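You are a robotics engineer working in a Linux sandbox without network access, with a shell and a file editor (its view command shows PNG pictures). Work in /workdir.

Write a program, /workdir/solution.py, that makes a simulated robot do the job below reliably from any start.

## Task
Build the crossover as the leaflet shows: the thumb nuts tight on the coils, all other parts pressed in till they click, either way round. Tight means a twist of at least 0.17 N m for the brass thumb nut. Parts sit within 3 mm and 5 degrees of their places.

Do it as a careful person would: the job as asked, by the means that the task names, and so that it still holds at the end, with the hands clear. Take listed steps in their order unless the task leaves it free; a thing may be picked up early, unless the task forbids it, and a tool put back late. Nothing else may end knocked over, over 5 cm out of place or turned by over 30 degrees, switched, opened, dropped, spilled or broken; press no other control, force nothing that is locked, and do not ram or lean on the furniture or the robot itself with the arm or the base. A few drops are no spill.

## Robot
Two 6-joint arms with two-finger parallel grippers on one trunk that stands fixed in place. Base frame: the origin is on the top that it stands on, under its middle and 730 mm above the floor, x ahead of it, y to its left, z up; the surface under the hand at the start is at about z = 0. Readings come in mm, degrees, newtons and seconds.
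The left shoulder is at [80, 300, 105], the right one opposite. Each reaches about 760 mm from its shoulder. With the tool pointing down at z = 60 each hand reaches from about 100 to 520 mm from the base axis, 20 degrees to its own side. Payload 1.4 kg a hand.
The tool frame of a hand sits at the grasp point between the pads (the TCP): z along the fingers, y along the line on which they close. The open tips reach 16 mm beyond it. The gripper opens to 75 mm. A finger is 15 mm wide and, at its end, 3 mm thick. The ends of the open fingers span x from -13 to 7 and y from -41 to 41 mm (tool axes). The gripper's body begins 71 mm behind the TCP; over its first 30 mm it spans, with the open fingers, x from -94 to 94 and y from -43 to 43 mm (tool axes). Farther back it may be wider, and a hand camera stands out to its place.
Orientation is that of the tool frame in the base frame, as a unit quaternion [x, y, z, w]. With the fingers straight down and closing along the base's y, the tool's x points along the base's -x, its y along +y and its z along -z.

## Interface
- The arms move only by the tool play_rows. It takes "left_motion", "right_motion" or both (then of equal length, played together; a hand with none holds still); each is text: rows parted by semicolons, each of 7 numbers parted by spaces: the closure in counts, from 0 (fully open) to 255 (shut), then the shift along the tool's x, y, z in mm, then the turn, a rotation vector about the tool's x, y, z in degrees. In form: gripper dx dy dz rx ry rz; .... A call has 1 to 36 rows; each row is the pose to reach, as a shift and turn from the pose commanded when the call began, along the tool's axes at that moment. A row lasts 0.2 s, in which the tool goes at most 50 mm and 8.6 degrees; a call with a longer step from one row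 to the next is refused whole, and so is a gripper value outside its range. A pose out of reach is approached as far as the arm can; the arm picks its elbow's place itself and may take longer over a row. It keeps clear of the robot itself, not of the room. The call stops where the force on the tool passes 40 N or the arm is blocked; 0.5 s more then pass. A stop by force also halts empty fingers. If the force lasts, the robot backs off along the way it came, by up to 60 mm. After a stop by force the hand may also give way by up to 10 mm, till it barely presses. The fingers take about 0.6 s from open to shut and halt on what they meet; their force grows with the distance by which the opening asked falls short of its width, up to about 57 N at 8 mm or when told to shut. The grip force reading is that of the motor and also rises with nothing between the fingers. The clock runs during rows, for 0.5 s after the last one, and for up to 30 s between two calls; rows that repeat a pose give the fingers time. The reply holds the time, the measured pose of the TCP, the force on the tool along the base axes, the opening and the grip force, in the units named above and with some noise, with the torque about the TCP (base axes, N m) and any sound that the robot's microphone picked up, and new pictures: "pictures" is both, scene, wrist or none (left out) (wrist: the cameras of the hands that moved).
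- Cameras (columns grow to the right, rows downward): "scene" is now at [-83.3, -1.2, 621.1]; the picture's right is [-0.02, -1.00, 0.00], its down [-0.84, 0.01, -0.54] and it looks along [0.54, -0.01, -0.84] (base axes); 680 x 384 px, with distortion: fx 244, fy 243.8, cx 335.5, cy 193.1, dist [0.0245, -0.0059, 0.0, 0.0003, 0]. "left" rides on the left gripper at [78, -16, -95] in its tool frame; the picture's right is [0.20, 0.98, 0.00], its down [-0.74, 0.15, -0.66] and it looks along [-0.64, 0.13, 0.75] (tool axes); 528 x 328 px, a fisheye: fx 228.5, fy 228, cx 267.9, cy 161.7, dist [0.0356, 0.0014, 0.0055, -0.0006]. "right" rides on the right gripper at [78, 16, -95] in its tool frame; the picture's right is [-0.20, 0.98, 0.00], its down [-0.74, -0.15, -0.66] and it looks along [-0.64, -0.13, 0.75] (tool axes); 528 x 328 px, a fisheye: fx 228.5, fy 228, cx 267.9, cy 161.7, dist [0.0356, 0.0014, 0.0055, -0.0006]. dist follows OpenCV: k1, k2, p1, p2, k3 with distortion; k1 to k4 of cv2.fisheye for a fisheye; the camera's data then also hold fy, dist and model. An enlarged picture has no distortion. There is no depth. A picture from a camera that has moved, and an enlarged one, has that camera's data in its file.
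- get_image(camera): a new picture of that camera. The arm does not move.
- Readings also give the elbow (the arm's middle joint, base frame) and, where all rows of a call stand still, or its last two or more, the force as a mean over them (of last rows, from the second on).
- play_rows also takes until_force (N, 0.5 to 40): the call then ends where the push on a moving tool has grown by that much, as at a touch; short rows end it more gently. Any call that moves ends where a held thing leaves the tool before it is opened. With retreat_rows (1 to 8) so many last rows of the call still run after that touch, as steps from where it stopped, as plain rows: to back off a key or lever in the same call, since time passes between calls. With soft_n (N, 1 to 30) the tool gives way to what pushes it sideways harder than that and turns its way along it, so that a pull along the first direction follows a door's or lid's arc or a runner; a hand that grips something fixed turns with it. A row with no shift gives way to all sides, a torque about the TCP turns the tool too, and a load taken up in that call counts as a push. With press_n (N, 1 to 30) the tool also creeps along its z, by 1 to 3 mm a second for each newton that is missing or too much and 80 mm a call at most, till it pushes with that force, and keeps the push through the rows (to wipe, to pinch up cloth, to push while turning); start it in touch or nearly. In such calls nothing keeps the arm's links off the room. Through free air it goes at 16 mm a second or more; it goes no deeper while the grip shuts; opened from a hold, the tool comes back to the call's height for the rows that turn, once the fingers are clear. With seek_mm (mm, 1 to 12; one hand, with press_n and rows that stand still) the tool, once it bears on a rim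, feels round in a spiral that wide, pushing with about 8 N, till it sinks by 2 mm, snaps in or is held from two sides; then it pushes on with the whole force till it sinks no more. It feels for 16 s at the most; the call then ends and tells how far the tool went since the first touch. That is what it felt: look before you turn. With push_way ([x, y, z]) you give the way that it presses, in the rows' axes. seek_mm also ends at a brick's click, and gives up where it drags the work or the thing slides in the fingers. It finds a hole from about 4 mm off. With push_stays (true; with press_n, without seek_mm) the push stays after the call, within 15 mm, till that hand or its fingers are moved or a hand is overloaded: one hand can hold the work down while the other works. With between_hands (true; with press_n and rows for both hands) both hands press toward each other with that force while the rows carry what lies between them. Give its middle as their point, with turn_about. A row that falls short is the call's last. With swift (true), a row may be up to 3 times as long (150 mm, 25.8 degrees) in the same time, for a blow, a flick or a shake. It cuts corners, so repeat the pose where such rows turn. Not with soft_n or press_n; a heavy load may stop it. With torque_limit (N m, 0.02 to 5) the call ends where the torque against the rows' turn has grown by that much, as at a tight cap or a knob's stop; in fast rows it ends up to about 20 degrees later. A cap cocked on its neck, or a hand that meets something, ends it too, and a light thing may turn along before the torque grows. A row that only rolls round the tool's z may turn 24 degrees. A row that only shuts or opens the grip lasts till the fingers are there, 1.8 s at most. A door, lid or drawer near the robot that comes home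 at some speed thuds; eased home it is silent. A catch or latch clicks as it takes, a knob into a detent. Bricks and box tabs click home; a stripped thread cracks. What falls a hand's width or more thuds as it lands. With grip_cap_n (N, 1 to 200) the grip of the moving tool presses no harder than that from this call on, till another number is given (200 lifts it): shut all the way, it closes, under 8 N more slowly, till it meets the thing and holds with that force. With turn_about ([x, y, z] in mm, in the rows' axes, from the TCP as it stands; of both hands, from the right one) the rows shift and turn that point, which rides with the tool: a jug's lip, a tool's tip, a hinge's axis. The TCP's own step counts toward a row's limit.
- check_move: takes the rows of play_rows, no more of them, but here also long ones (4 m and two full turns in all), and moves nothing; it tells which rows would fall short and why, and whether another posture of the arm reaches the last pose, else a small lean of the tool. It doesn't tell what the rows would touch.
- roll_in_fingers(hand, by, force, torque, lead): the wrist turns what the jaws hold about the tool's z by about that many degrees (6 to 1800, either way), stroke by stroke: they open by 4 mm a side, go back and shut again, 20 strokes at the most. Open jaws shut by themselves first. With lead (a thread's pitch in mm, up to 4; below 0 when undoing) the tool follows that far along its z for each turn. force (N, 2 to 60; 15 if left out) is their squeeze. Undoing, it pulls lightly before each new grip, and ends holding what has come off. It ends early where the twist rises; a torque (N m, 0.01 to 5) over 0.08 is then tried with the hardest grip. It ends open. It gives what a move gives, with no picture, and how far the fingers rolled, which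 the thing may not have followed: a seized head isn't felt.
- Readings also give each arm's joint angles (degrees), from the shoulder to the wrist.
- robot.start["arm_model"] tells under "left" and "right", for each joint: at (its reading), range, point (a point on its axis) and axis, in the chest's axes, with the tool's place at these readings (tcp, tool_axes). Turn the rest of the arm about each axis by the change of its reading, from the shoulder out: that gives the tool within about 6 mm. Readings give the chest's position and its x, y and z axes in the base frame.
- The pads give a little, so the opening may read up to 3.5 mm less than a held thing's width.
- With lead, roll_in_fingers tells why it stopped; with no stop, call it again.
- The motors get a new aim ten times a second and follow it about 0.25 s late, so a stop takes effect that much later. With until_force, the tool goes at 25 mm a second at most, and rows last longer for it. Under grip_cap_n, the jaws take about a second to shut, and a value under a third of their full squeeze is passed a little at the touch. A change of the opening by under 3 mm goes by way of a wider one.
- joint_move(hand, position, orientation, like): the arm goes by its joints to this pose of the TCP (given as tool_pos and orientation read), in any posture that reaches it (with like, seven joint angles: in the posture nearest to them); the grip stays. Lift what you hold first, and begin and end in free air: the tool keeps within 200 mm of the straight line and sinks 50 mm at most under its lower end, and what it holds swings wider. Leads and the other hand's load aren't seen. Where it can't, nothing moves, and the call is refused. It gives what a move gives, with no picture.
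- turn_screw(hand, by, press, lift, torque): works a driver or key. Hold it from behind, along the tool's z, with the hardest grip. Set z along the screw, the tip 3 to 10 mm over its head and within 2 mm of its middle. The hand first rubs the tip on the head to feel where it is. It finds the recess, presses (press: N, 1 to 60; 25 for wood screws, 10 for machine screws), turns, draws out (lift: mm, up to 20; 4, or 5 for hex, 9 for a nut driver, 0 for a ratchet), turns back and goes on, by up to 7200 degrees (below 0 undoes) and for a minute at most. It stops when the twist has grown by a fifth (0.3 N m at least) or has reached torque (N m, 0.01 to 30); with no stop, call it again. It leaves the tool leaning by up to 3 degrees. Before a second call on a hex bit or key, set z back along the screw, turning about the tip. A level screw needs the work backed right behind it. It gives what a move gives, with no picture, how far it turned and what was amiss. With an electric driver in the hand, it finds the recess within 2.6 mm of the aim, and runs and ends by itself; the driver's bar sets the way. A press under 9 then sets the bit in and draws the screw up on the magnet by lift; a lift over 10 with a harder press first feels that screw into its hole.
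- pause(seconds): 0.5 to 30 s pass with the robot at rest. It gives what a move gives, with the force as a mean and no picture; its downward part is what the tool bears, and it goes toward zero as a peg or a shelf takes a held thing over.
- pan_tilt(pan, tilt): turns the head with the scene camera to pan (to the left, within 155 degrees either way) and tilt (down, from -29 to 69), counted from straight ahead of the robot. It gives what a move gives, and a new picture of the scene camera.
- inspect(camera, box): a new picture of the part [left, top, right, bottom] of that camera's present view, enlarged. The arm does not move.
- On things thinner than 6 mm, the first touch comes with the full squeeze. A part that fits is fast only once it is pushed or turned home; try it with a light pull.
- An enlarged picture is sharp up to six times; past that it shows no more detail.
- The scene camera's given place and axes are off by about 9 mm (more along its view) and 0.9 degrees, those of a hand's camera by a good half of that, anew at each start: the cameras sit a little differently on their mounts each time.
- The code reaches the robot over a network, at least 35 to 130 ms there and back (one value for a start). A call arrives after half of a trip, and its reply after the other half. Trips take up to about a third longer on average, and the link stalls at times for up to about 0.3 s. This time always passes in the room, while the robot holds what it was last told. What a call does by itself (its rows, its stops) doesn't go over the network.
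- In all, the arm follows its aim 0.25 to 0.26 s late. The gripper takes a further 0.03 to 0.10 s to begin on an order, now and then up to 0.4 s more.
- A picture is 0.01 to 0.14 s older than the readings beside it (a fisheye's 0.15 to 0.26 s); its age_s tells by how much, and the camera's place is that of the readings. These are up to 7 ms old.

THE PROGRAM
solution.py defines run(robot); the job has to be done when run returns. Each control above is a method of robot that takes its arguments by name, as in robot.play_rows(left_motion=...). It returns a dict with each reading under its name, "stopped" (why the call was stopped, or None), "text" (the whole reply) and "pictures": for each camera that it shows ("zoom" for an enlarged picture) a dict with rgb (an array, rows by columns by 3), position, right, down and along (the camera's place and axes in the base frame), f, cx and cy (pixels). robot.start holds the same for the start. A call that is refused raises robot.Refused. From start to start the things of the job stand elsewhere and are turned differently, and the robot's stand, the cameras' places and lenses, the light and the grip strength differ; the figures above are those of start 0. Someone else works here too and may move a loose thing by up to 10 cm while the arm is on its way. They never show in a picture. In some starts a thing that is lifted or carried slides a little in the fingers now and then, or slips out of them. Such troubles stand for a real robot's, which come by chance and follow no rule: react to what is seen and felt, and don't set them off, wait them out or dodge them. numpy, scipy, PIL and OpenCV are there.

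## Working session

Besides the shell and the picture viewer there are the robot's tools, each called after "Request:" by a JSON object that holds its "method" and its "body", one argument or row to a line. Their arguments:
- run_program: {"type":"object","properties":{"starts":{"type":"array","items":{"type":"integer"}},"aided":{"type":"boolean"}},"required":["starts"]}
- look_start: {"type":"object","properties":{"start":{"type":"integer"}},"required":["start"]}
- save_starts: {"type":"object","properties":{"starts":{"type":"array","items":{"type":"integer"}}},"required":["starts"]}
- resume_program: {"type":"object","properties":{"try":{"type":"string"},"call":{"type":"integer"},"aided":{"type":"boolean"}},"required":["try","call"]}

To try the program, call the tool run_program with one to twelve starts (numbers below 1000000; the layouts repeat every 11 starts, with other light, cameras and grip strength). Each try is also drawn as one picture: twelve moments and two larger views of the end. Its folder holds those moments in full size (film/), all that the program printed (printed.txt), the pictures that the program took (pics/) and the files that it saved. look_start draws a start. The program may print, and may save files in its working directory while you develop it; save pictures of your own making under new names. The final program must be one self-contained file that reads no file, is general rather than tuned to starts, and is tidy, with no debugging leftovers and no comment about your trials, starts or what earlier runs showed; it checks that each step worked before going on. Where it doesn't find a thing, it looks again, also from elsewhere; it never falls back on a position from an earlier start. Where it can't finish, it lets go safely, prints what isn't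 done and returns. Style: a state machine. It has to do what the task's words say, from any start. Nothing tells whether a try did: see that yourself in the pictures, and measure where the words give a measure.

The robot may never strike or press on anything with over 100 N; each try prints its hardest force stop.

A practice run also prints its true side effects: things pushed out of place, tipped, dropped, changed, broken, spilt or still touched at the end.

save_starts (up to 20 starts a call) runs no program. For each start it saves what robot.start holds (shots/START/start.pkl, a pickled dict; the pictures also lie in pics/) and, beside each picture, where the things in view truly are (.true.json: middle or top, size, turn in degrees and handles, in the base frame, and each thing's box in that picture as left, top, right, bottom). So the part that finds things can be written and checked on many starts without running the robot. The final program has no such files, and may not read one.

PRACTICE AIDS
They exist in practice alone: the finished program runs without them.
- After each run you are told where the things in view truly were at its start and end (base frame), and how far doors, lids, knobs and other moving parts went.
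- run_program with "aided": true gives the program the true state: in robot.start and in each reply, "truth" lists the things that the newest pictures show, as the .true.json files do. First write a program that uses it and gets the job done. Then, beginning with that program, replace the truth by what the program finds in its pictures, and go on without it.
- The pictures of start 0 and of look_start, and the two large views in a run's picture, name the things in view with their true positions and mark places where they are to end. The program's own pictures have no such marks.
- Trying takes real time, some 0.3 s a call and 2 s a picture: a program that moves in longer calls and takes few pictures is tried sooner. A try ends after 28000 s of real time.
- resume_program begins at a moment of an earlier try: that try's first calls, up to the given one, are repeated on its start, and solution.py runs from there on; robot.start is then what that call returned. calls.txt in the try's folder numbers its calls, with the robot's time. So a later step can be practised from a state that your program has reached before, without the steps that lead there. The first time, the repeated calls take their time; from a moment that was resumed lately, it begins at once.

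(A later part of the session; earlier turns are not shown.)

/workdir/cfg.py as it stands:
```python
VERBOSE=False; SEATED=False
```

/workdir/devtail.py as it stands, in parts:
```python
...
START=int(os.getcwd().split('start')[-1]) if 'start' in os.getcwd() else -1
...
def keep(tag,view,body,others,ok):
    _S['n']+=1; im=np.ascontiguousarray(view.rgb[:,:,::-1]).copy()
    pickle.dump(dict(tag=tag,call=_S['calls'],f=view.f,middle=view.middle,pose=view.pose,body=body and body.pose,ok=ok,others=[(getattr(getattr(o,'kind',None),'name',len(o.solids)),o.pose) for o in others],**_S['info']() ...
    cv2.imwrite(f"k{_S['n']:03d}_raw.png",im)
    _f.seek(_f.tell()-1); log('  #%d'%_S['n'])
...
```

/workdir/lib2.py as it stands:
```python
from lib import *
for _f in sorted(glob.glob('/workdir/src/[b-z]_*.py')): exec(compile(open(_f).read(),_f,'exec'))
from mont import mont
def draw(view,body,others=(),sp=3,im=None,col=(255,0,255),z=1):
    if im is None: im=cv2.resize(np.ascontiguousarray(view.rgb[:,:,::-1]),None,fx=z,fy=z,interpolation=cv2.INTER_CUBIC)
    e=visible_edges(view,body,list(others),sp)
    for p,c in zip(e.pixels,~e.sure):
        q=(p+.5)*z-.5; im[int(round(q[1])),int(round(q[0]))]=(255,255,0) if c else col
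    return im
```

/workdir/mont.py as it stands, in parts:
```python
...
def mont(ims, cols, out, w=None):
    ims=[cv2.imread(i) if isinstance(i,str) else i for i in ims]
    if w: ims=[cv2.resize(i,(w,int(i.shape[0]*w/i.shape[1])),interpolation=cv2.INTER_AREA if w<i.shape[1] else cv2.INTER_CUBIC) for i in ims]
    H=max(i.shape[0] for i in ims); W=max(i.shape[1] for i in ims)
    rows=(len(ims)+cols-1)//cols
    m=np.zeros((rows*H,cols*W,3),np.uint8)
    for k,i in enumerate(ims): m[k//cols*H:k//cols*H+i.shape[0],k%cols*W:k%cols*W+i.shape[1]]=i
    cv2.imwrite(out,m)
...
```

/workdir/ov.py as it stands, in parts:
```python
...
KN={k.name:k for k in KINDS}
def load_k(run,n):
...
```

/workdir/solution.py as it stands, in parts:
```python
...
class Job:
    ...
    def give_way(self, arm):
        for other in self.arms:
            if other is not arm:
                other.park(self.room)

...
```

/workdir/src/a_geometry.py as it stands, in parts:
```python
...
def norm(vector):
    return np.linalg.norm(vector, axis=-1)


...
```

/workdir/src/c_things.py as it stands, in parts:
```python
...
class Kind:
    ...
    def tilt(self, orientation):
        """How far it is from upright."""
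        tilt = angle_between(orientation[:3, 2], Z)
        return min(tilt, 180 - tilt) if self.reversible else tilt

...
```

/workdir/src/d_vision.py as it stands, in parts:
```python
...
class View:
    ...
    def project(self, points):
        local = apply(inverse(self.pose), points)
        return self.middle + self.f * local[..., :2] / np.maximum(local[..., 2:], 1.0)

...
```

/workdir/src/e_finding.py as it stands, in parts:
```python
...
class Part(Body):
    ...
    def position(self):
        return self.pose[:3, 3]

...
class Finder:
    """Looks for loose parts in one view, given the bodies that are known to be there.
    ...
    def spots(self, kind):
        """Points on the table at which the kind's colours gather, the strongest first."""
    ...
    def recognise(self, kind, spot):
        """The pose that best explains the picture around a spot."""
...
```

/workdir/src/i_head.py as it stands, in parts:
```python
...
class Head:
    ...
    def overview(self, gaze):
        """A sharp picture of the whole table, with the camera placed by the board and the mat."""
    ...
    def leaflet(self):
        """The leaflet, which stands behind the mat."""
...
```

```bash
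cd /workdir; grep -n -e found -e "search" -e "#" runs/025_start8/log.txt | tail -42 | cut -c1-260
```

```text
363:  near ['0.86/36', '0.86/36', '0.86/35'] moved [-1.11  0.6   1.43] turned [-0.96 -1.8  -0.45]   #86
368:  register 0.93 1258 [-0.62 -0.83  1.52 -0.02 -0.17 -0.12]  #87
369:  near ['0.88/38', '0.89/39', '0.87/38'] moved [-1.73  0.34  2.7 ] turned [-0.33  0.48 -0.11]   #88
375:  register 0.93 1253 [ 0.21  0.56  0.13 -0.07  0.01  0.17]  #89
376:  near ['0.74/26', '0.74/26', '0.74/25'] moved [-0.42  0.13  0.2 ] turned [-0.82 -5.06 -0.63]   #90
382:  register 0.9 1200 [ 0.18 -0.03 -0.92 -0.01 -0.06 -0.08]  #91
383:  near ['0.71/23', '0.71/23', '0.73/25'] moved [-0.94  0.18  1.27] turned [-0.53 -0.1  -0.47]   #92
388:  register 0.88 1121 [ 0.2  -0.06 -0.09 -0.06  0.09  0.06]  #93
389:  near ['0.74/30', '0.76/31', '0.77/33'] moved [-1.32  0.16  1.14] turned [-5.25  3.56 -2.49]   #94
393:  register 0.78 1155 [ 0.16  0.44 -0.25  0.13  0.17 -0.02]  #95
394:  near ['0.66/35', '0.66/37', '0.68/38'] moved [-0.23 -0.09 -4.13] turned [-0.03 -0.76  0.24]   #96
420:  register 0.82 1690 [ 0.05  0.74 -0.07 -0.54  0.02  0.51]  #97
421:  near ['0.80/53', '0.80/52', '0.78/45'] moved [ 1.61 -0.62  2.3 ] turned [-0.52 -1.78  0.08]   #98
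428:  travel right share 0 spare 21.5  #99
433:  near ['0.56/45', '0.56/44', '0.58/45'] moved [-0.26  0.12 -0.12] turned [0.93 0.03 0.13]   #100
439:  register 0.92 2285 [-0.65 -0.69 -0.23  0.4   0.06  0.16]  #101
440:  near ['0.63/50', '0.63/50', '0.60/47'] moved [ 0.32  0.12 -0.43] turned [0.27 0.37 0.33]   #102
443:  register 0.92 2301 [-0.47 -0.58  0.06  0.13  0.13 -0.02]  #103
444:  near ['0.66/53', '0.66/53', '0.63/49'] moved [ 0.33  0.04 -0.48] turned [0.41 0.34 0.35]   #104
453:  register 0.85 2094 [-0.08  0.52 -0.05  0.02 -0.05  0.02]  #105
454:  near ['0.61/51', '0.61/51', '0.64/54'] moved [-0.03 -0.07  0.04] turned [-0.37  0.89  0.63]   #106
458:[search] t=726 real=1251 call=396
462:  found 6 of 8 [('yellow capacitor', [70.0, -394.0, 0.0]), ('blue capacitor', [-112.0, -346.0, 9.0]), ('red capacitor', [118.0, -182.0, 6.0]), ('black capacitor', [-16.0, -388.0, -7.0]), ('terminal block', [-109.0, 114.0, -1.0]), ('terminal block', [-120.0
465:[search] t=730 real=1283 call=405
468:  found 6 of 8 [('yellow capacitor', [69.0, -394.0, 2.0]), ('blue capacitor', [-112.0, -346.0, 9.0]), ('red capacitor', [118.0, -182.0, 6.0]), ('black capacitor', [-16.0, -389.0, -7.0]), ('terminal block', [-119.0, -111.0, -1.0]), ('terminal block', [-108.
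471:[search] t=749 real=1322 call=412
472:  travel left share 0 spare 51.3  #109
473:  travel left share 0 spare 1.9  #110
474:  travel left share 0 spare 2.6  #111
475:  travel left share 0 spare 25.9  #112
476:  travel left share 0 spare 2.0  #113
477:  travel left share 0 spare 2.0  #114
479:  travel right share 0 spare 47.4  #115
480:  travel right share 0 spare 65.1  #116
481:  travel right share 0 spare 13.9  #117
482:  travel right share 0 spare 20.6  #118
483:  travel right share 0 spare 14.6  #119
484:  travel right share 0 spare 15.2  #120
488:  found 6 of 8 [('yellow capacitor', [70.0, -392.0, 2.0]), ('blue capacitor', [-111.0, -346.0, 9.0]), ('red capacitor', [118.0, -181.0, 6.0]), ('black capacitor', [-16.0, -388.0, -7.0]), ('terminal block', [-109.0, 113.0, -1.0]), ('terminal block', [-119.0
491:[search] t=836 real=1461 call=447
494:  found 6 of 8 [('yellow capacitor', [70.0, -393.0, 0.0]), ('blue capacitor', [-113.0, -346.0, 9.0]), ('red capacitor', [118.0, -182.0, 6.0]), ('black capacitor', [-16.0, -388.0, -7.0]), ('terminal block', [-109.0, 114.0, -1.0]), ('terminal block', [-120.0
497:[search] t=858 real=1507 call=454
```

```bash
cd /workdir; export OMP_NUM_THREADS=1; cat > ta.py <<'E'
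from ov import *
ims=[]
for n in (1,107,108,121,122):
    d=load_k('025_start8',n); v=d['view']
    if d['tag']!='scene': print(n,d['tag']); continue
    c=v.project(np.array([200,-290,-14.])); im=cv2.getRectSubPix(np.ascontiguousarray(v.rgb[:,:,::-1]),(300,220),tuple(map(float,c)))
    ims.append(cv2.resize(im,None,fx=2.5,fy=2.5,interpolation=cv2.INTER_CUBIC))
for n in (118,119):
    d=load_k('025_start8',n); ims.append(cv2.resize(np.ascontiguousarray(d['view'].rgb[:,:,::-1]),(550,550)))
mont(ims,3,'v/m.png')
E
python ta.py; grep -n -e "found" runs/025_start8/log.txt | cut -c1-900 | head -2
```

```text
4:  found 13 of 15 [('medium coil', [0.0, 295.0, 2.0]), ('yellow capacitor', [70.0, -394.0, 0.0]), ('blue capacitor', [-112.0, -346.0, 9.0]), ('small coil', [-76.0, 359.0, -0.0]), ('red capacitor', [118.0, -182.0, 6.0]), ('black capacitor', [-16.0, -389.0, -7.0]), ('thumb nut', [82.0, 359.0, -1.0]), ('thumb nut', [-192.0, 79.0, -13.0]), ('thumb nut', [-177.0, -25.0, -11.0]), ('terminal block', [-108.0, 115.0, -1.0]), ('terminal block', [-110.0, -60.0, -1.0]), ('resistor', [-126.0, -280.0, -3.0]), ('large coil', [180.0, 290.0, 0.0])]  #1
462:  found 6 of 8 [('yellow capacitor', [70.0, -394.0, 0.0]), ('blue capacitor', [-112.0, -346.0, 9.0]), ('red capacitor', [118.0, -182.0, 6.0]), ('black capacitor', [-16.0, -388.0, -7.0]), ('terminal block', [-109.0, 114.0, -1.0]), ('terminal block', [-120.0, -111.0, -1.0])]  #107
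```

View /workdir/v/m.png

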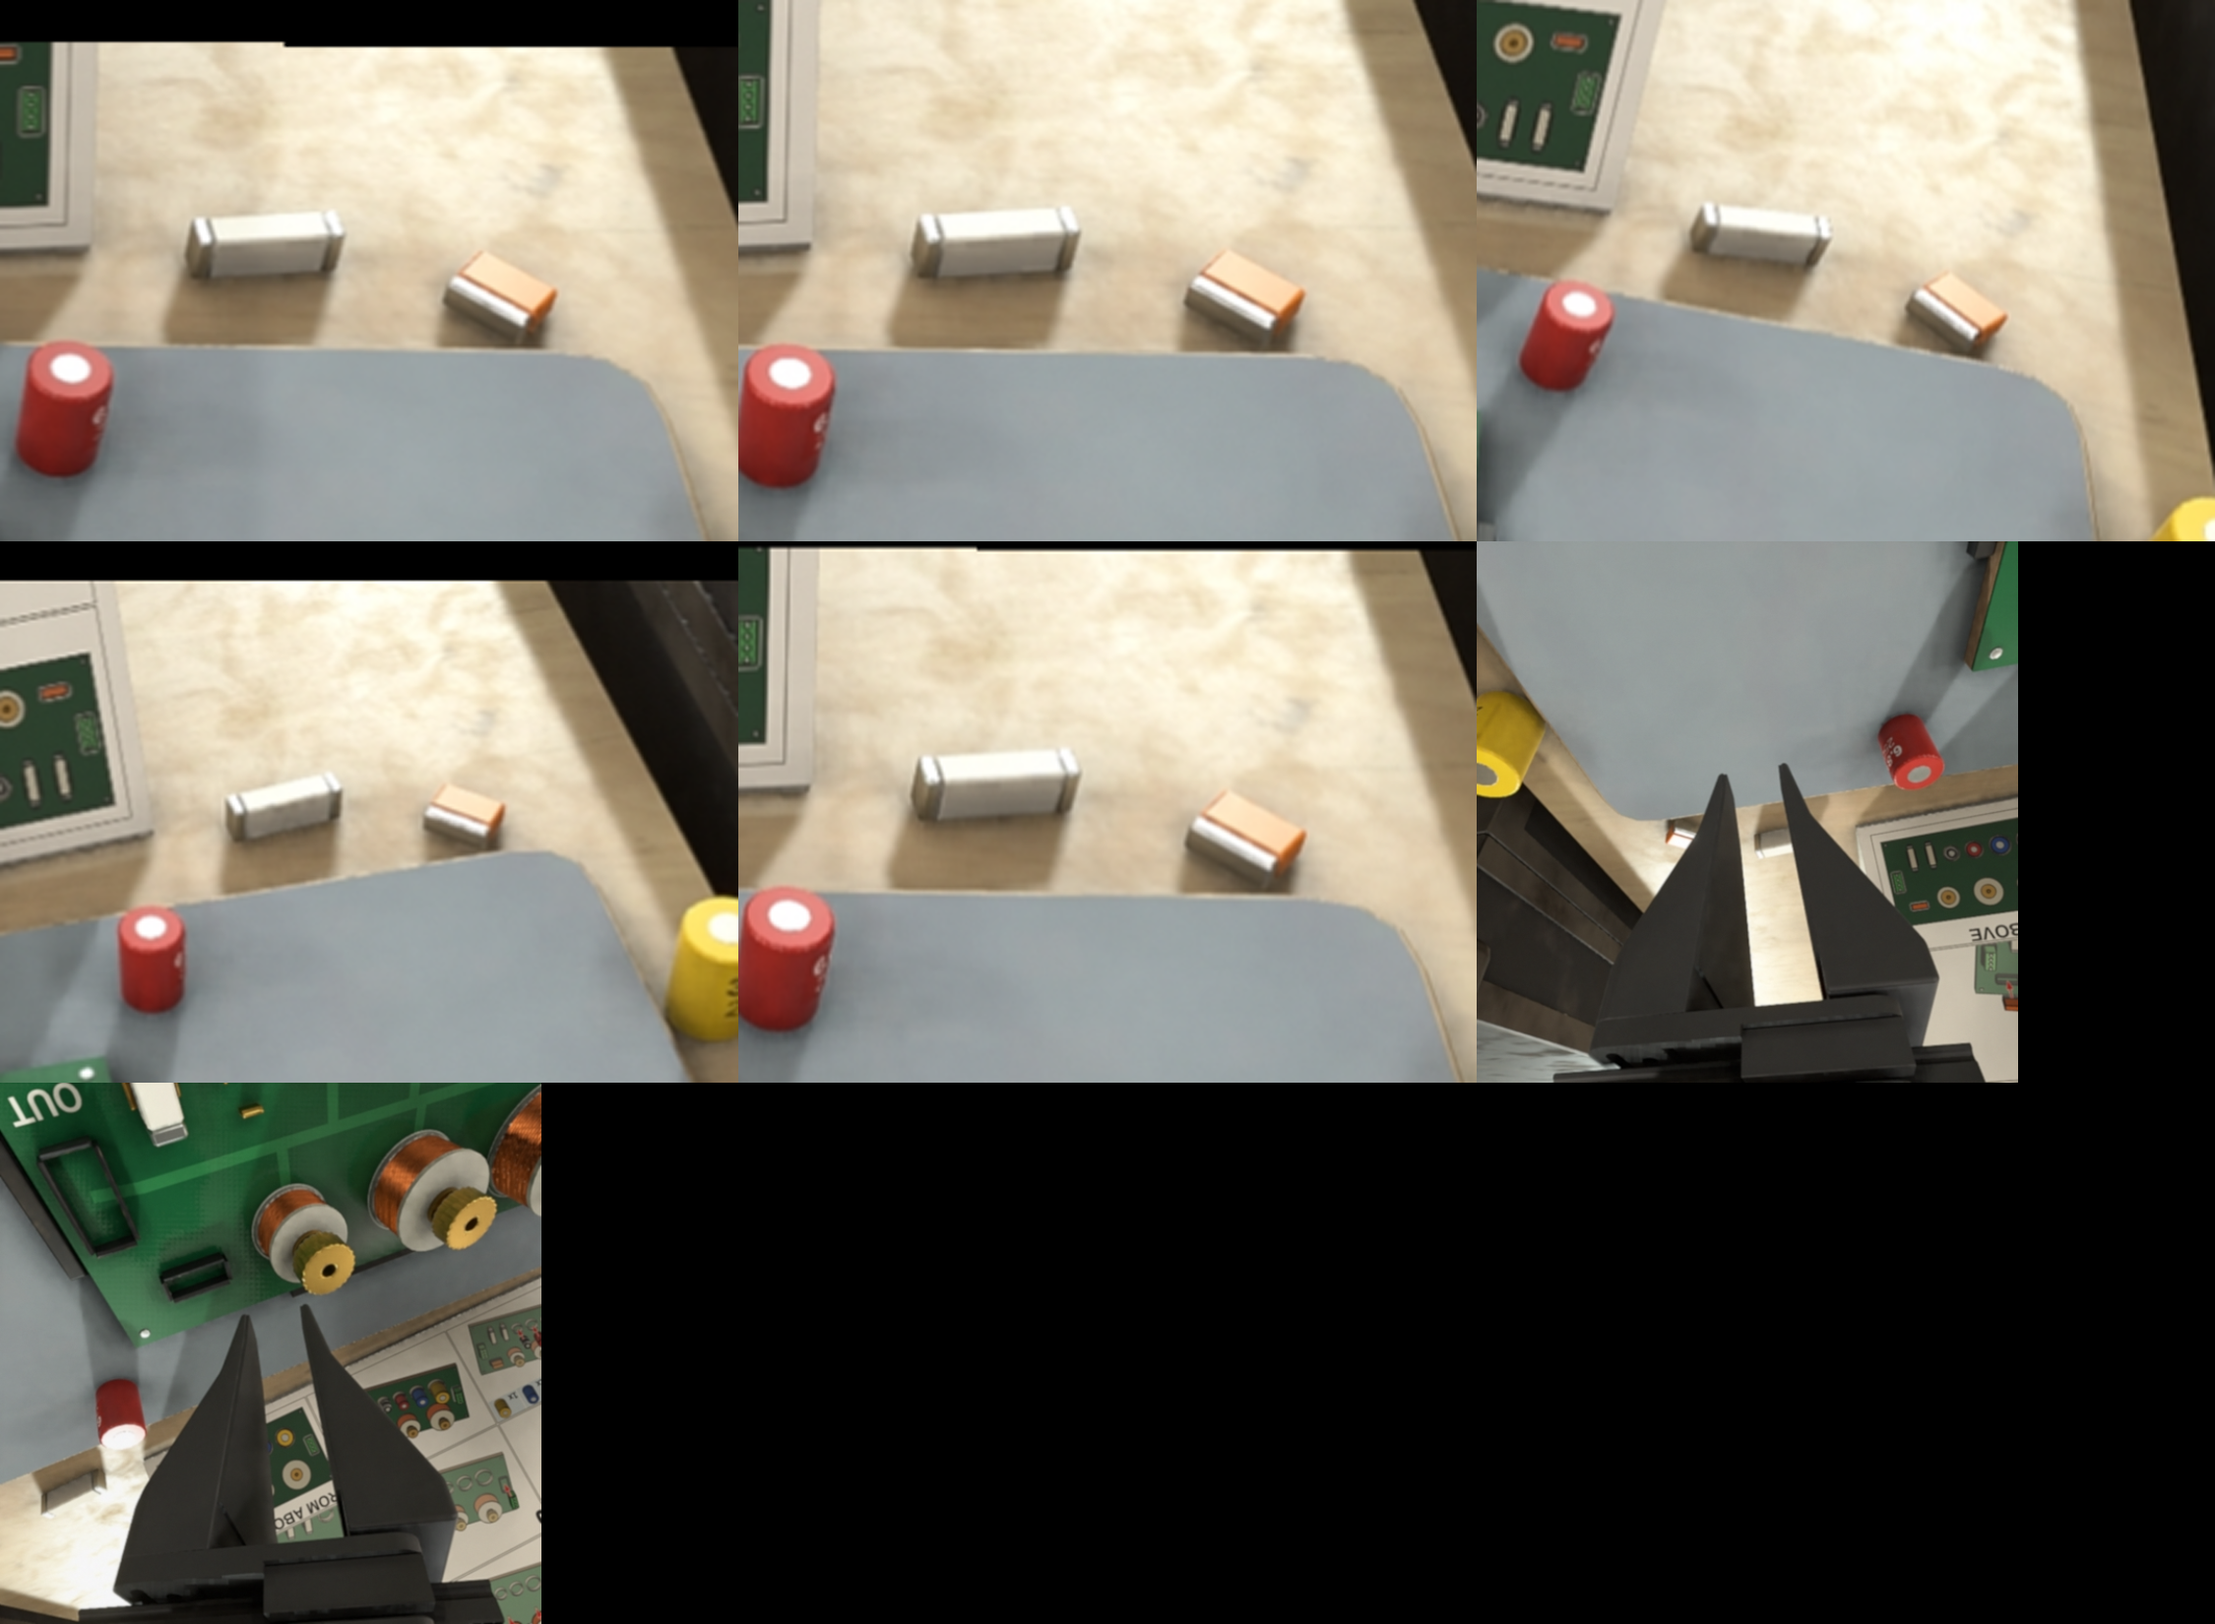

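```bash
cd /workdir; export OMP_NUM_THREADS=1; cat tdet.py det.sh cfg_sv.py; python build.py cfg.py; cat build.py; cat > ta.py <<'E'
from ov import *
for n in (1,108,121):
    d=load_k('025_start8',n); v=d['view']
    F=Finder(v,d['fixed'],np.zeros(3),0.1); print(v.light)
    for k,p in (('resistor',(211,-257,-13.6)),('fuse',(192,-330,-17))):
        k=KN[k]; s=F.spots(k); dd=norm((s-p)[:,:2]); print(k.name,len(s),dd.argmin(),dd.min().round(1))
        q=F.recognise(k,np.array(p,float)); print('  ',q.position.round(1),round(k.tilt(q.pose)),round(q.support,2),round(q.colour,2),round(q.score))
E
python ta.py
```

```text
from pal import *
Ks=[int(a) for a in sys.argv[1:]] or list(M)
ALL=[]
_r=Finder.recognise
def rec(s,k,sp):
    p=_r(s,k,sp); ALL.append(p); return p
Finder.recognise=rec
for K in Ks:
    ALL.clear()
    d=M[K]; oth=[Body(GROUND,np.eye(4))]
    v=View(d['leaf'],d['pose']); best=[]
    for yaw in (-6,-3,0,3,6):
        g=shift(210,-20,-23)@spin(z=yaw); e=visible_edges(v,Body(LEAFLET,g),oth,8); s,m=best_shift(v,e,70,2); best.append((m,v.slide(g,s)))
    f=fit_pose(v,Body(LEAFLET,max(best,key=lambda b:b[0])[1]),oth,information((30,30,.1),(.05,.05,5)),(3,2,1))
    d['leaflet']=f.pose
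    v=View(d['pic'],d['pose']); t0=time.time()
    F=Finder(v,[Body(BOARD,np.eye(4)),oth[0],Body(LEAFLET,f.pose)],np.zeros(3),0.1); t1=time.time(); parts=[]
    parts=F.find_all([p.kind for p in PLACES])
    print('==',K,'leaf',f.support.round(2),f.pose[:2,3],'time',round(t1-t0,1),round(time.time()-t1,1),len(parts),'min sup/col',min(p.support for p in parts).round(2),min(p.colour for p in parts).round(2))
    fp=[p for p in ALL if p and all(norm(p.position-q.position)>15 or q.kind is not p.kind for q in parts)]; print('   tried',len(ALL),'false',[(p.kind.name[:7],float(round(p.support,2)),float(round(p.colour,2))) for p in sorted(fp,key=lambda p:-p.quality)[:3]])
    for t in d['truth']:
        if 'tilt' not in t or 'board' in t['name']: continue
        k,P=true_pose(t); c=[p for p in parts if p.kind is k]
        p=min(c,key=lambda p:norm(p.position-P[:3,3]),default=None)
        if p is None or norm(p.position-P[:3,3])>15: print('  MISSED',t['name'],t['centre'],t['tilt'],p and (p.position+[357,65,23],p.support,p.colour)); continue
        tilt=angle_between(p.pose[:3,2],Z); e=p.position-P[:3,3]; dy=0 if k.round or t['tilt']>45 else wrap(np.degrees(np.arctan2(p.pose[1,0],p.pose[0,0])-np.arctan2(P[1,0],P[0,0])),180)
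        if norm(e)>3.5 or abs(tilt-t["tilt"])>7 or abs(dy)>4 or p.quality<.98: print('  ',k.name,t['centre'],e.round(1),'tilt',t['tilt'],round(tilt),'dyaw',round(dy),'sup',round(p.support,2),'col',round(p.colour,2))
    d['parts']=[(p.kind.name,p.pose) for p in parts]
if len(Ks)==11: pickle.dump(M,open('v/mos.pkl','wb'))
(python tdet.py 11 12 13 14 15 16 > v/o1.txt & python tdet.py 17 18 19 20 21 > v/o2.txt; wait); cat v/o1.txt v/o2.txt | sed 's/np.float64//g' | cut -c1-130
def run(robot):
    arm=Arm(robot,'left'); k=arm.kinematics; R=[]
    q0=np.array([-30,55,75,50,80,-20.]); T=pose(turn((0,0,-40))@turn((0,-22,0))@DOWN,(390,100,110)); q0=k.solve(T); log(q0)
    arm.send(arm.rows([arm.joints,q0])+[q0])
    n0=arm._note
    def note(r): arm.raw=np.array(r['left_joint angles'])[k.JOINTS]; n0(r)
    arm._note=note
    def rec(tag,r=None):
        if r: arm._note(r)
        R.append((tag,k.solve(arm.command),arm.joints,arm.raw))
    for i in range(8): arm.send([q0]); rec('zero1')
    def line(a,b,n): return [k.solve(shift(z=a+(b-a)*(i+1)/n)@T) for i in range(n)]
    for n,hold,h in ((2,1,8),(1,0,8),(8,4,8),(3,0,25),(1,0,3)):
        for i in range(12):
            arm.send(line(0,h,2)); rec(f'up{n}_{hold}_{h}')
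            arm.send(line(h,0,n)+[q0]*hold); rec(f'down{n}_{hold}_{h}')
    for i in range(12):
        arm.send(line(0,10,2)+line(10,0,2)+[q0]); rec('updown')
    for i in range(12):
        arm.send([k.solve(shift(x=0.3*(i+1))@T)]); rec('creepx')
    for i in range(12):
        arm.send([k.solve(shift(x=3.6,y=0.3*(i+1))@T)]); rec('creepy')
    for i in range(12):
        arm.send([k.solve(shift(x=3.6,y=3.6,z=-0.5*(i+1))@T)]); rec('creepz')
    for i in range(6):
        arm.send([k.solve(shift(x=3.6,y=3.6,z=-6+0.001*(i+1))@T)]); rec('tiny')
    pickle.dump(R,open('sv.pkl','wb'))
2232 lines
import glob, sys, re
s=''.join(open(f).read() for f in sorted(glob.glob('/workdir/src/*.py')))
if len(sys.argv)>1 and sys.argv[1]=='final':
    s=''.join(l for l in s.splitlines(True) if not l.rstrip().endswith('#DEV'))
else:
    s+=open('/workdir/devtail.py').read()+(open(sys.argv[1]).read() if len(sys.argv)>1 else '')
compile(s,'solution.py','exec'); open('/workdir/solution.py','w').write(s); print(len(s.splitlines()),'lines')
[0.01 0.09 0.05]
resistor 40 18 7.1
   [ 210.7 -257.7  -13.6] 0 0.6 0.56 834
fuse 5 4 21.6
   [ 191.7 -330.7  -17.1] 90 0.35 -0.68 -197
[0.08 0.08 0.05]
resistor 37 19 26.1
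   [ 210.5 -257.3  -13.6] 0 0.65 0.55 1105
fuse 6 4 22.8
   [ 191.5 -330.8  -17.1] 90 0.34 -0.71 -260
[0.02 0.09 0.05]
resistor 39 17 3.7
   [ 210.2 -255.2  -13.6] 0 0.68 0.56 1004
fuse 9 4 23.8
   [ 181.4 -324.4   -7.2] 51 0.37 -0.83 -237
```

Request:
{"method": "save_starts", "body": {
  "starts": [100,101,102,103,104,105,106,107,108,109,110,111,112,113,114,115,116,117,118,119]
}}

```text
shots/100: start.pkl, pics/000_scene.true.json, pics/000_right.true.json, pics/000_left.true.json
shots/101: start.pkl, pics/000_scene.true.json, pics/000_right.true.json, pics/000_left.true.json
shots/102: start.pkl, pics/000_scene.true.json, pics/000_right.true.json, pics/000_left.true.json
shots/103: start.pkl, pics/000_scene.true.json, pics/000_right.true.json, pics/000_left.true.json
shots/104: start.pkl, pics/000_scene.true.json, pics/000_right.true.json, pics/000_left.true.json
shots/105: start.pkl, pics/000_scene.true.json, pics/000_right.true.json, pics/000_left.true.json
shots/106: start.pkl, pics/000_scene.true.json, pics/000_right.true.json, pics/000_left.true.json
shots/107: start.pkl, pics/000_scene.true.json, pics/000_right.true.json, pics/000_left.true.json
shots/108: start.pkl, pics/000_scene.true.json, pics/000_right.true.json, pics/000_left.true.json
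shots/109: start.pkl, pics/000_scene.true.json, pics/000_right.true.json, pics/000_left.true.json
shots/110: start.pkl, pics/000_scene.true.json, pics/000_right.true.json, pics/000_left.true.json
shots/111: start.pkl, pics/000_scene.true.json, pics/000_right.true.json, pics/000_left.true.json
shots/112: start.pkl, pics/000_scene.true.json, pics/000_right.true.json, pics/000_left.true.json
shots/113: start.pkl, pics/000_scene.true.json, pics/000_right.true.json, pics/000_left.true.json
shots/114: start.pkl, pics/000_scene.true.json, pics/000_right.true.json, pics/000_left.true.json
shots/115: start.pkl, pics/000_scene.true.json, pics/000_right.true.json, pics/000_left.true.json
shots/116: start.pkl, pics/000_scene.true.json, pics/000_right.true.json, pics/000_left.true.json
shots/117: start.pkl, pics/000_scene.true.json, pics/000_right.true.json, pics/000_left.true.json
shots/118: start.pkl, pics/000_scene.true.json, pics/000_right.true.json, pics/000_left.true.json
shots/119: start.pkl, pics/000_scene.true.json, pics/000_right.true.json, pics/000_left.true.json
```

Request:
{"method": "save_starts", "body": {
  "starts": [120,121,122,123,124,125,126,127,128,129,130,131,132,133,134,135,136,137,138,139]
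}}

```text
shots/120: start.pkl, pics/000_scene.true.json, pics/000_right.true.json, pics/000_left.true.json
shots/121: start.pkl, pics/000_scene.true.json, pics/000_right.true.json, pics/000_left.true.json
shots/122: start.pkl, pics/000_scene.true.json, pics/000_right.true.json, pics/000_left.true.json
shots/123: start.pkl, pics/000_scene.true.json, pics/000_right.true.json, pics/000_left.true.json
shots/124: start.pkl, pics/000_scene.true.json, pics/000_right.true.json, pics/000_left.true.json
shots/125: start.pkl, pics/000_scene.true.json, pics/000_right.true.json, pics/000_left.true.json
shots/126: start.pkl, pics/000_scene.true.json, pics/000_right.true.json, pics/000_left.true.json
shots/127: start.pkl, pics/000_scene.true.json, pics/000_right.true.json, pics/000_left.true.json
shots/128: start.pkl, pics/000_scene.true.json, pics/000_right.true.json, pics/000_left.true.json
shots/129: start.pkl, pics/000_scene.true.json, pics/000_right.true.json, pics/000_left.true.json
shots/130: start.pkl, pics/000_scene.true.json, pics/000_right.true.json, pics/000_left.true.json
shots/131: start.pkl, pics/000_scene.true.json, pics/000_right.true.json, pics/000_left.true.json
shots/132: start.pkl, pics/000_scene.true.json, pics/000_right.true.json, pics/000_left.true.json
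shots/133: start.pkl, pics/000_scene.true.json, pics/000_right.true.json, pics/000_left.true.json
shots/134: start.pkl, pics/000_scene.true.json, pics/000_right.true.json, pics/000_left.true.json
shots/135: start.pkl, pics/000_scene.true.json, pics/000_right.true.json, pics/000_left.true.json
shots/136: start.pkl, pics/000_scene.true.json, pics/000_right.true.json, pics/000_left.true.json
shots/137: start.pkl, pics/000_scene.true.json, pics/000_right.true.json, pics/000_left.true.json
shots/138: start.pkl, pics/000_scene.true.json, pics/000_right.true.json, pics/000_left.true.json
shots/139: start.pkl, pics/000_scene.true.json, pics/000_right.true.json, pics/000_left.true.json
```

Request:
{"method": "save_starts", "body": {
  "starts": [140,141,142,143,144,145,146,147,148,149,150,151,152,153,154,155,156,157,158,159]
}}

```text
shots/140: start.pkl, pics/000_scene.true.json, pics/000_right.true.json, pics/000_left.true.json
shots/141: start.pkl, pics/000_scene.true.json, pics/000_right.true.json, pics/000_left.true.json
shots/142: start.pkl, pics/000_scene.true.json, pics/000_right.true.json, pics/000_left.true.json
shots/143: start.pkl, pics/000_scene.true.json, pics/000_right.true.json, pics/000_left.true.json
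shots/144: start.pkl, pics/000_scene.true.json, pics/000_right.true.json, pics/000_left.true.json
shots/145: start.pkl, pics/000_scene.true.json, pics/000_right.true.json, pics/000_left.true.json
shots/146: start.pkl, pics/000_scene.true.json, pics/000_right.true.json, pics/000_left.true.json
shots/147: start.pkl, pics/000_scene.true.json, pics/000_right.true.json, pics/000_left.true.json
shots/148: start.pkl, pics/000_scene.true.json, pics/000_right.true.json, pics/000_left.true.json
shots/149: start.pkl, pics/000_scene.true.json, pics/000_right.true.json, pics/000_left.true.json
shots/150: start.pkl, pics/000_scene.true.json, pics/000_right.true.json, pics/000_left.true.json
shots/151: start.pkl, pics/000_scene.true.json, pics/000_right.true.json, pics/000_left.true.json
shots/152: start.pkl, pics/000_scene.true.json, pics/000_right.true.json, pics/000_left.true.json
shots/153: start.pkl, pics/000_scene.true.json, pics/000_right.true.json, pics/000_left.true.json
shots/154: start.pkl, pics/000_scene.true.json, pics/000_right.true.json, pics/000_left.true.json
shots/155: start.pkl, pics/000_scene.true.json, pics/000_right.true.json, pics/000_left.true.json
shots/156: start.pkl, pics/000_scene.true.json, pics/000_right.true.json, pics/000_left.true.json
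shots/157: start.pkl, pics/000_scene.true.json, pics/000_right.true.json, pics/000_left.true.json
shots/158: start.pkl, pics/000_scene.true.json, pics/000_right.true.json, pics/000_left.true.json
shots/159: start.pkl, pics/000_scene.true.json, pics/000_right.true.json, pics/000_left.true.json
```

```bash
cd /workdir; cat > ta.py <<'E'
import pickle, cv2, numpy as np
ims=[]
for K in range(100,160):
    s=pickle.load(open(f'shots/{K}/start.pkl','rb')); im=np.ascontiguousarray(s['pictures']['scene']['rgb'][40:240,150:490,::-1]); cv2.putText(im,f'{K} L{K%11}',(3,16),0,.55,(0,0,255),2); ims.append(im)
cv2.imwrite('v/m.png',np.vstack([np.hstack(ims[i:i+6]) for i in range(0,60,6)]))
E
python ta.py
```

```text
(no output)
```

View /workdir/v/m.png

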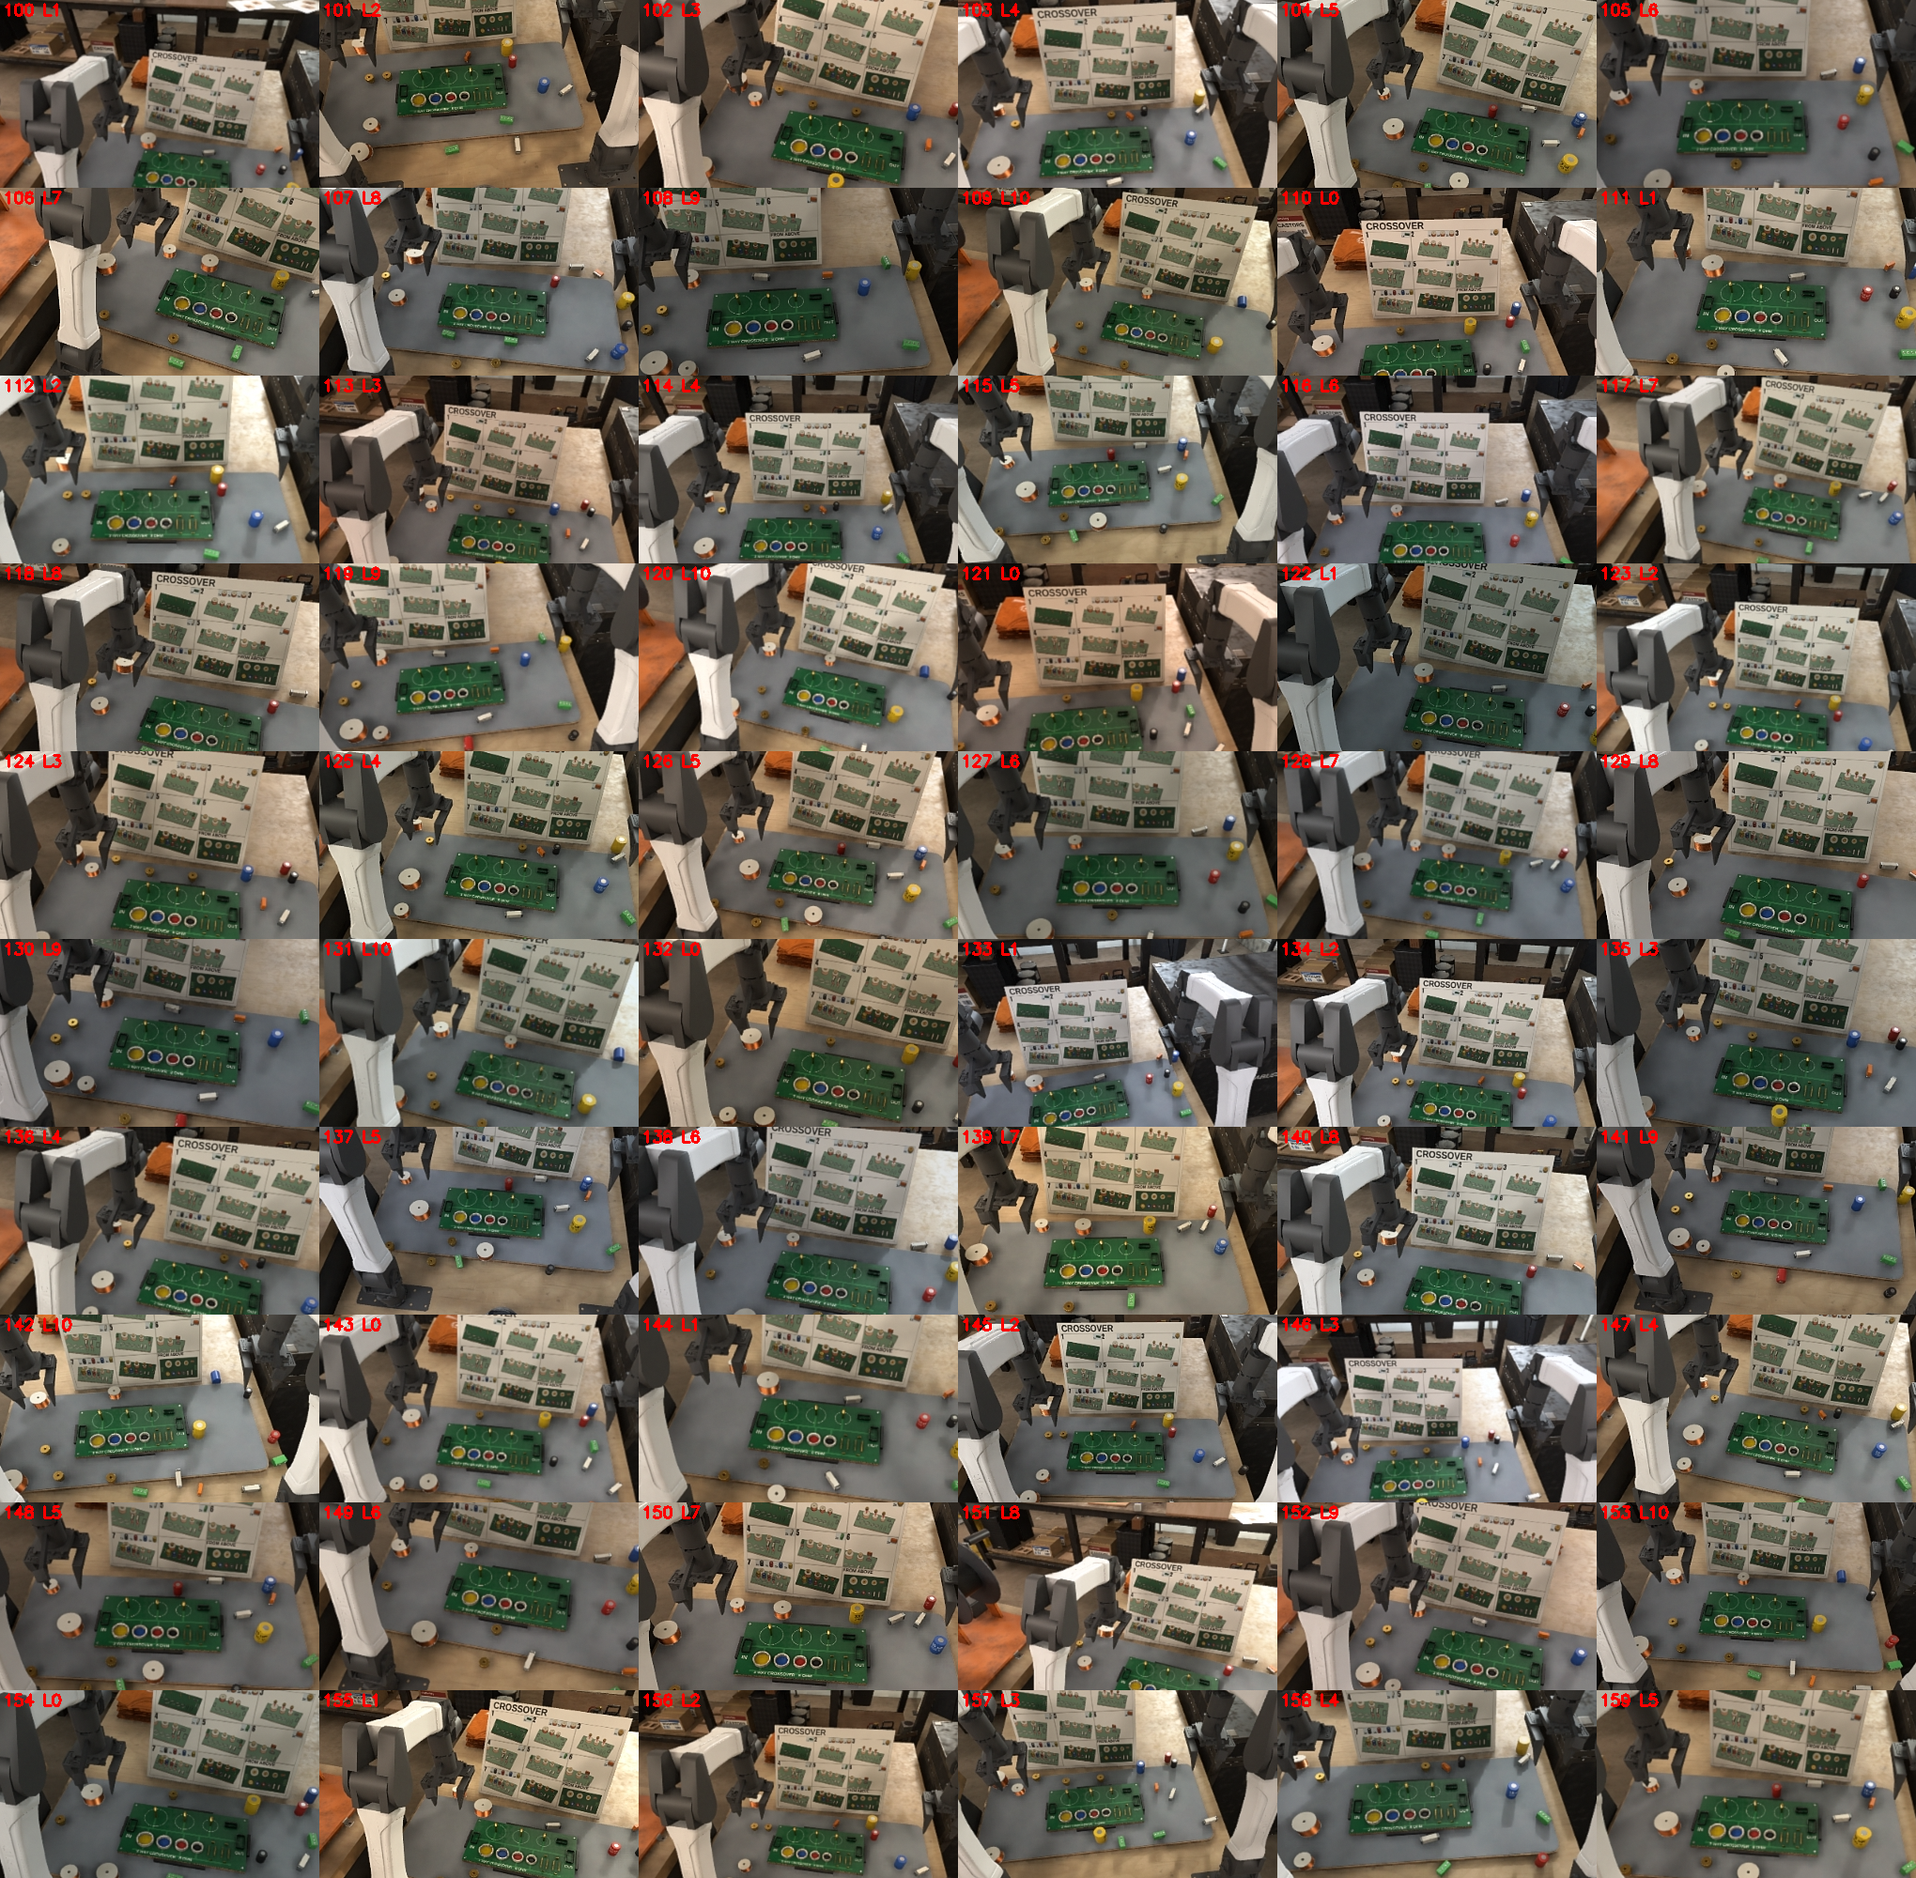

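```bash
cd /workdir; cat > cfg_sv.py <<'E'
def setup(job):
    def run():
        job.give_way(None)
        for g in range(2):
            view=job.head.overview(g*(1+START%2))
            if g==0: leaf=job.head.leaflet()
            keep('scene',view,None,[leaf],True)
    job.run=run
E
python build.py cfg_sv.py
```

```text
2239 lines
```

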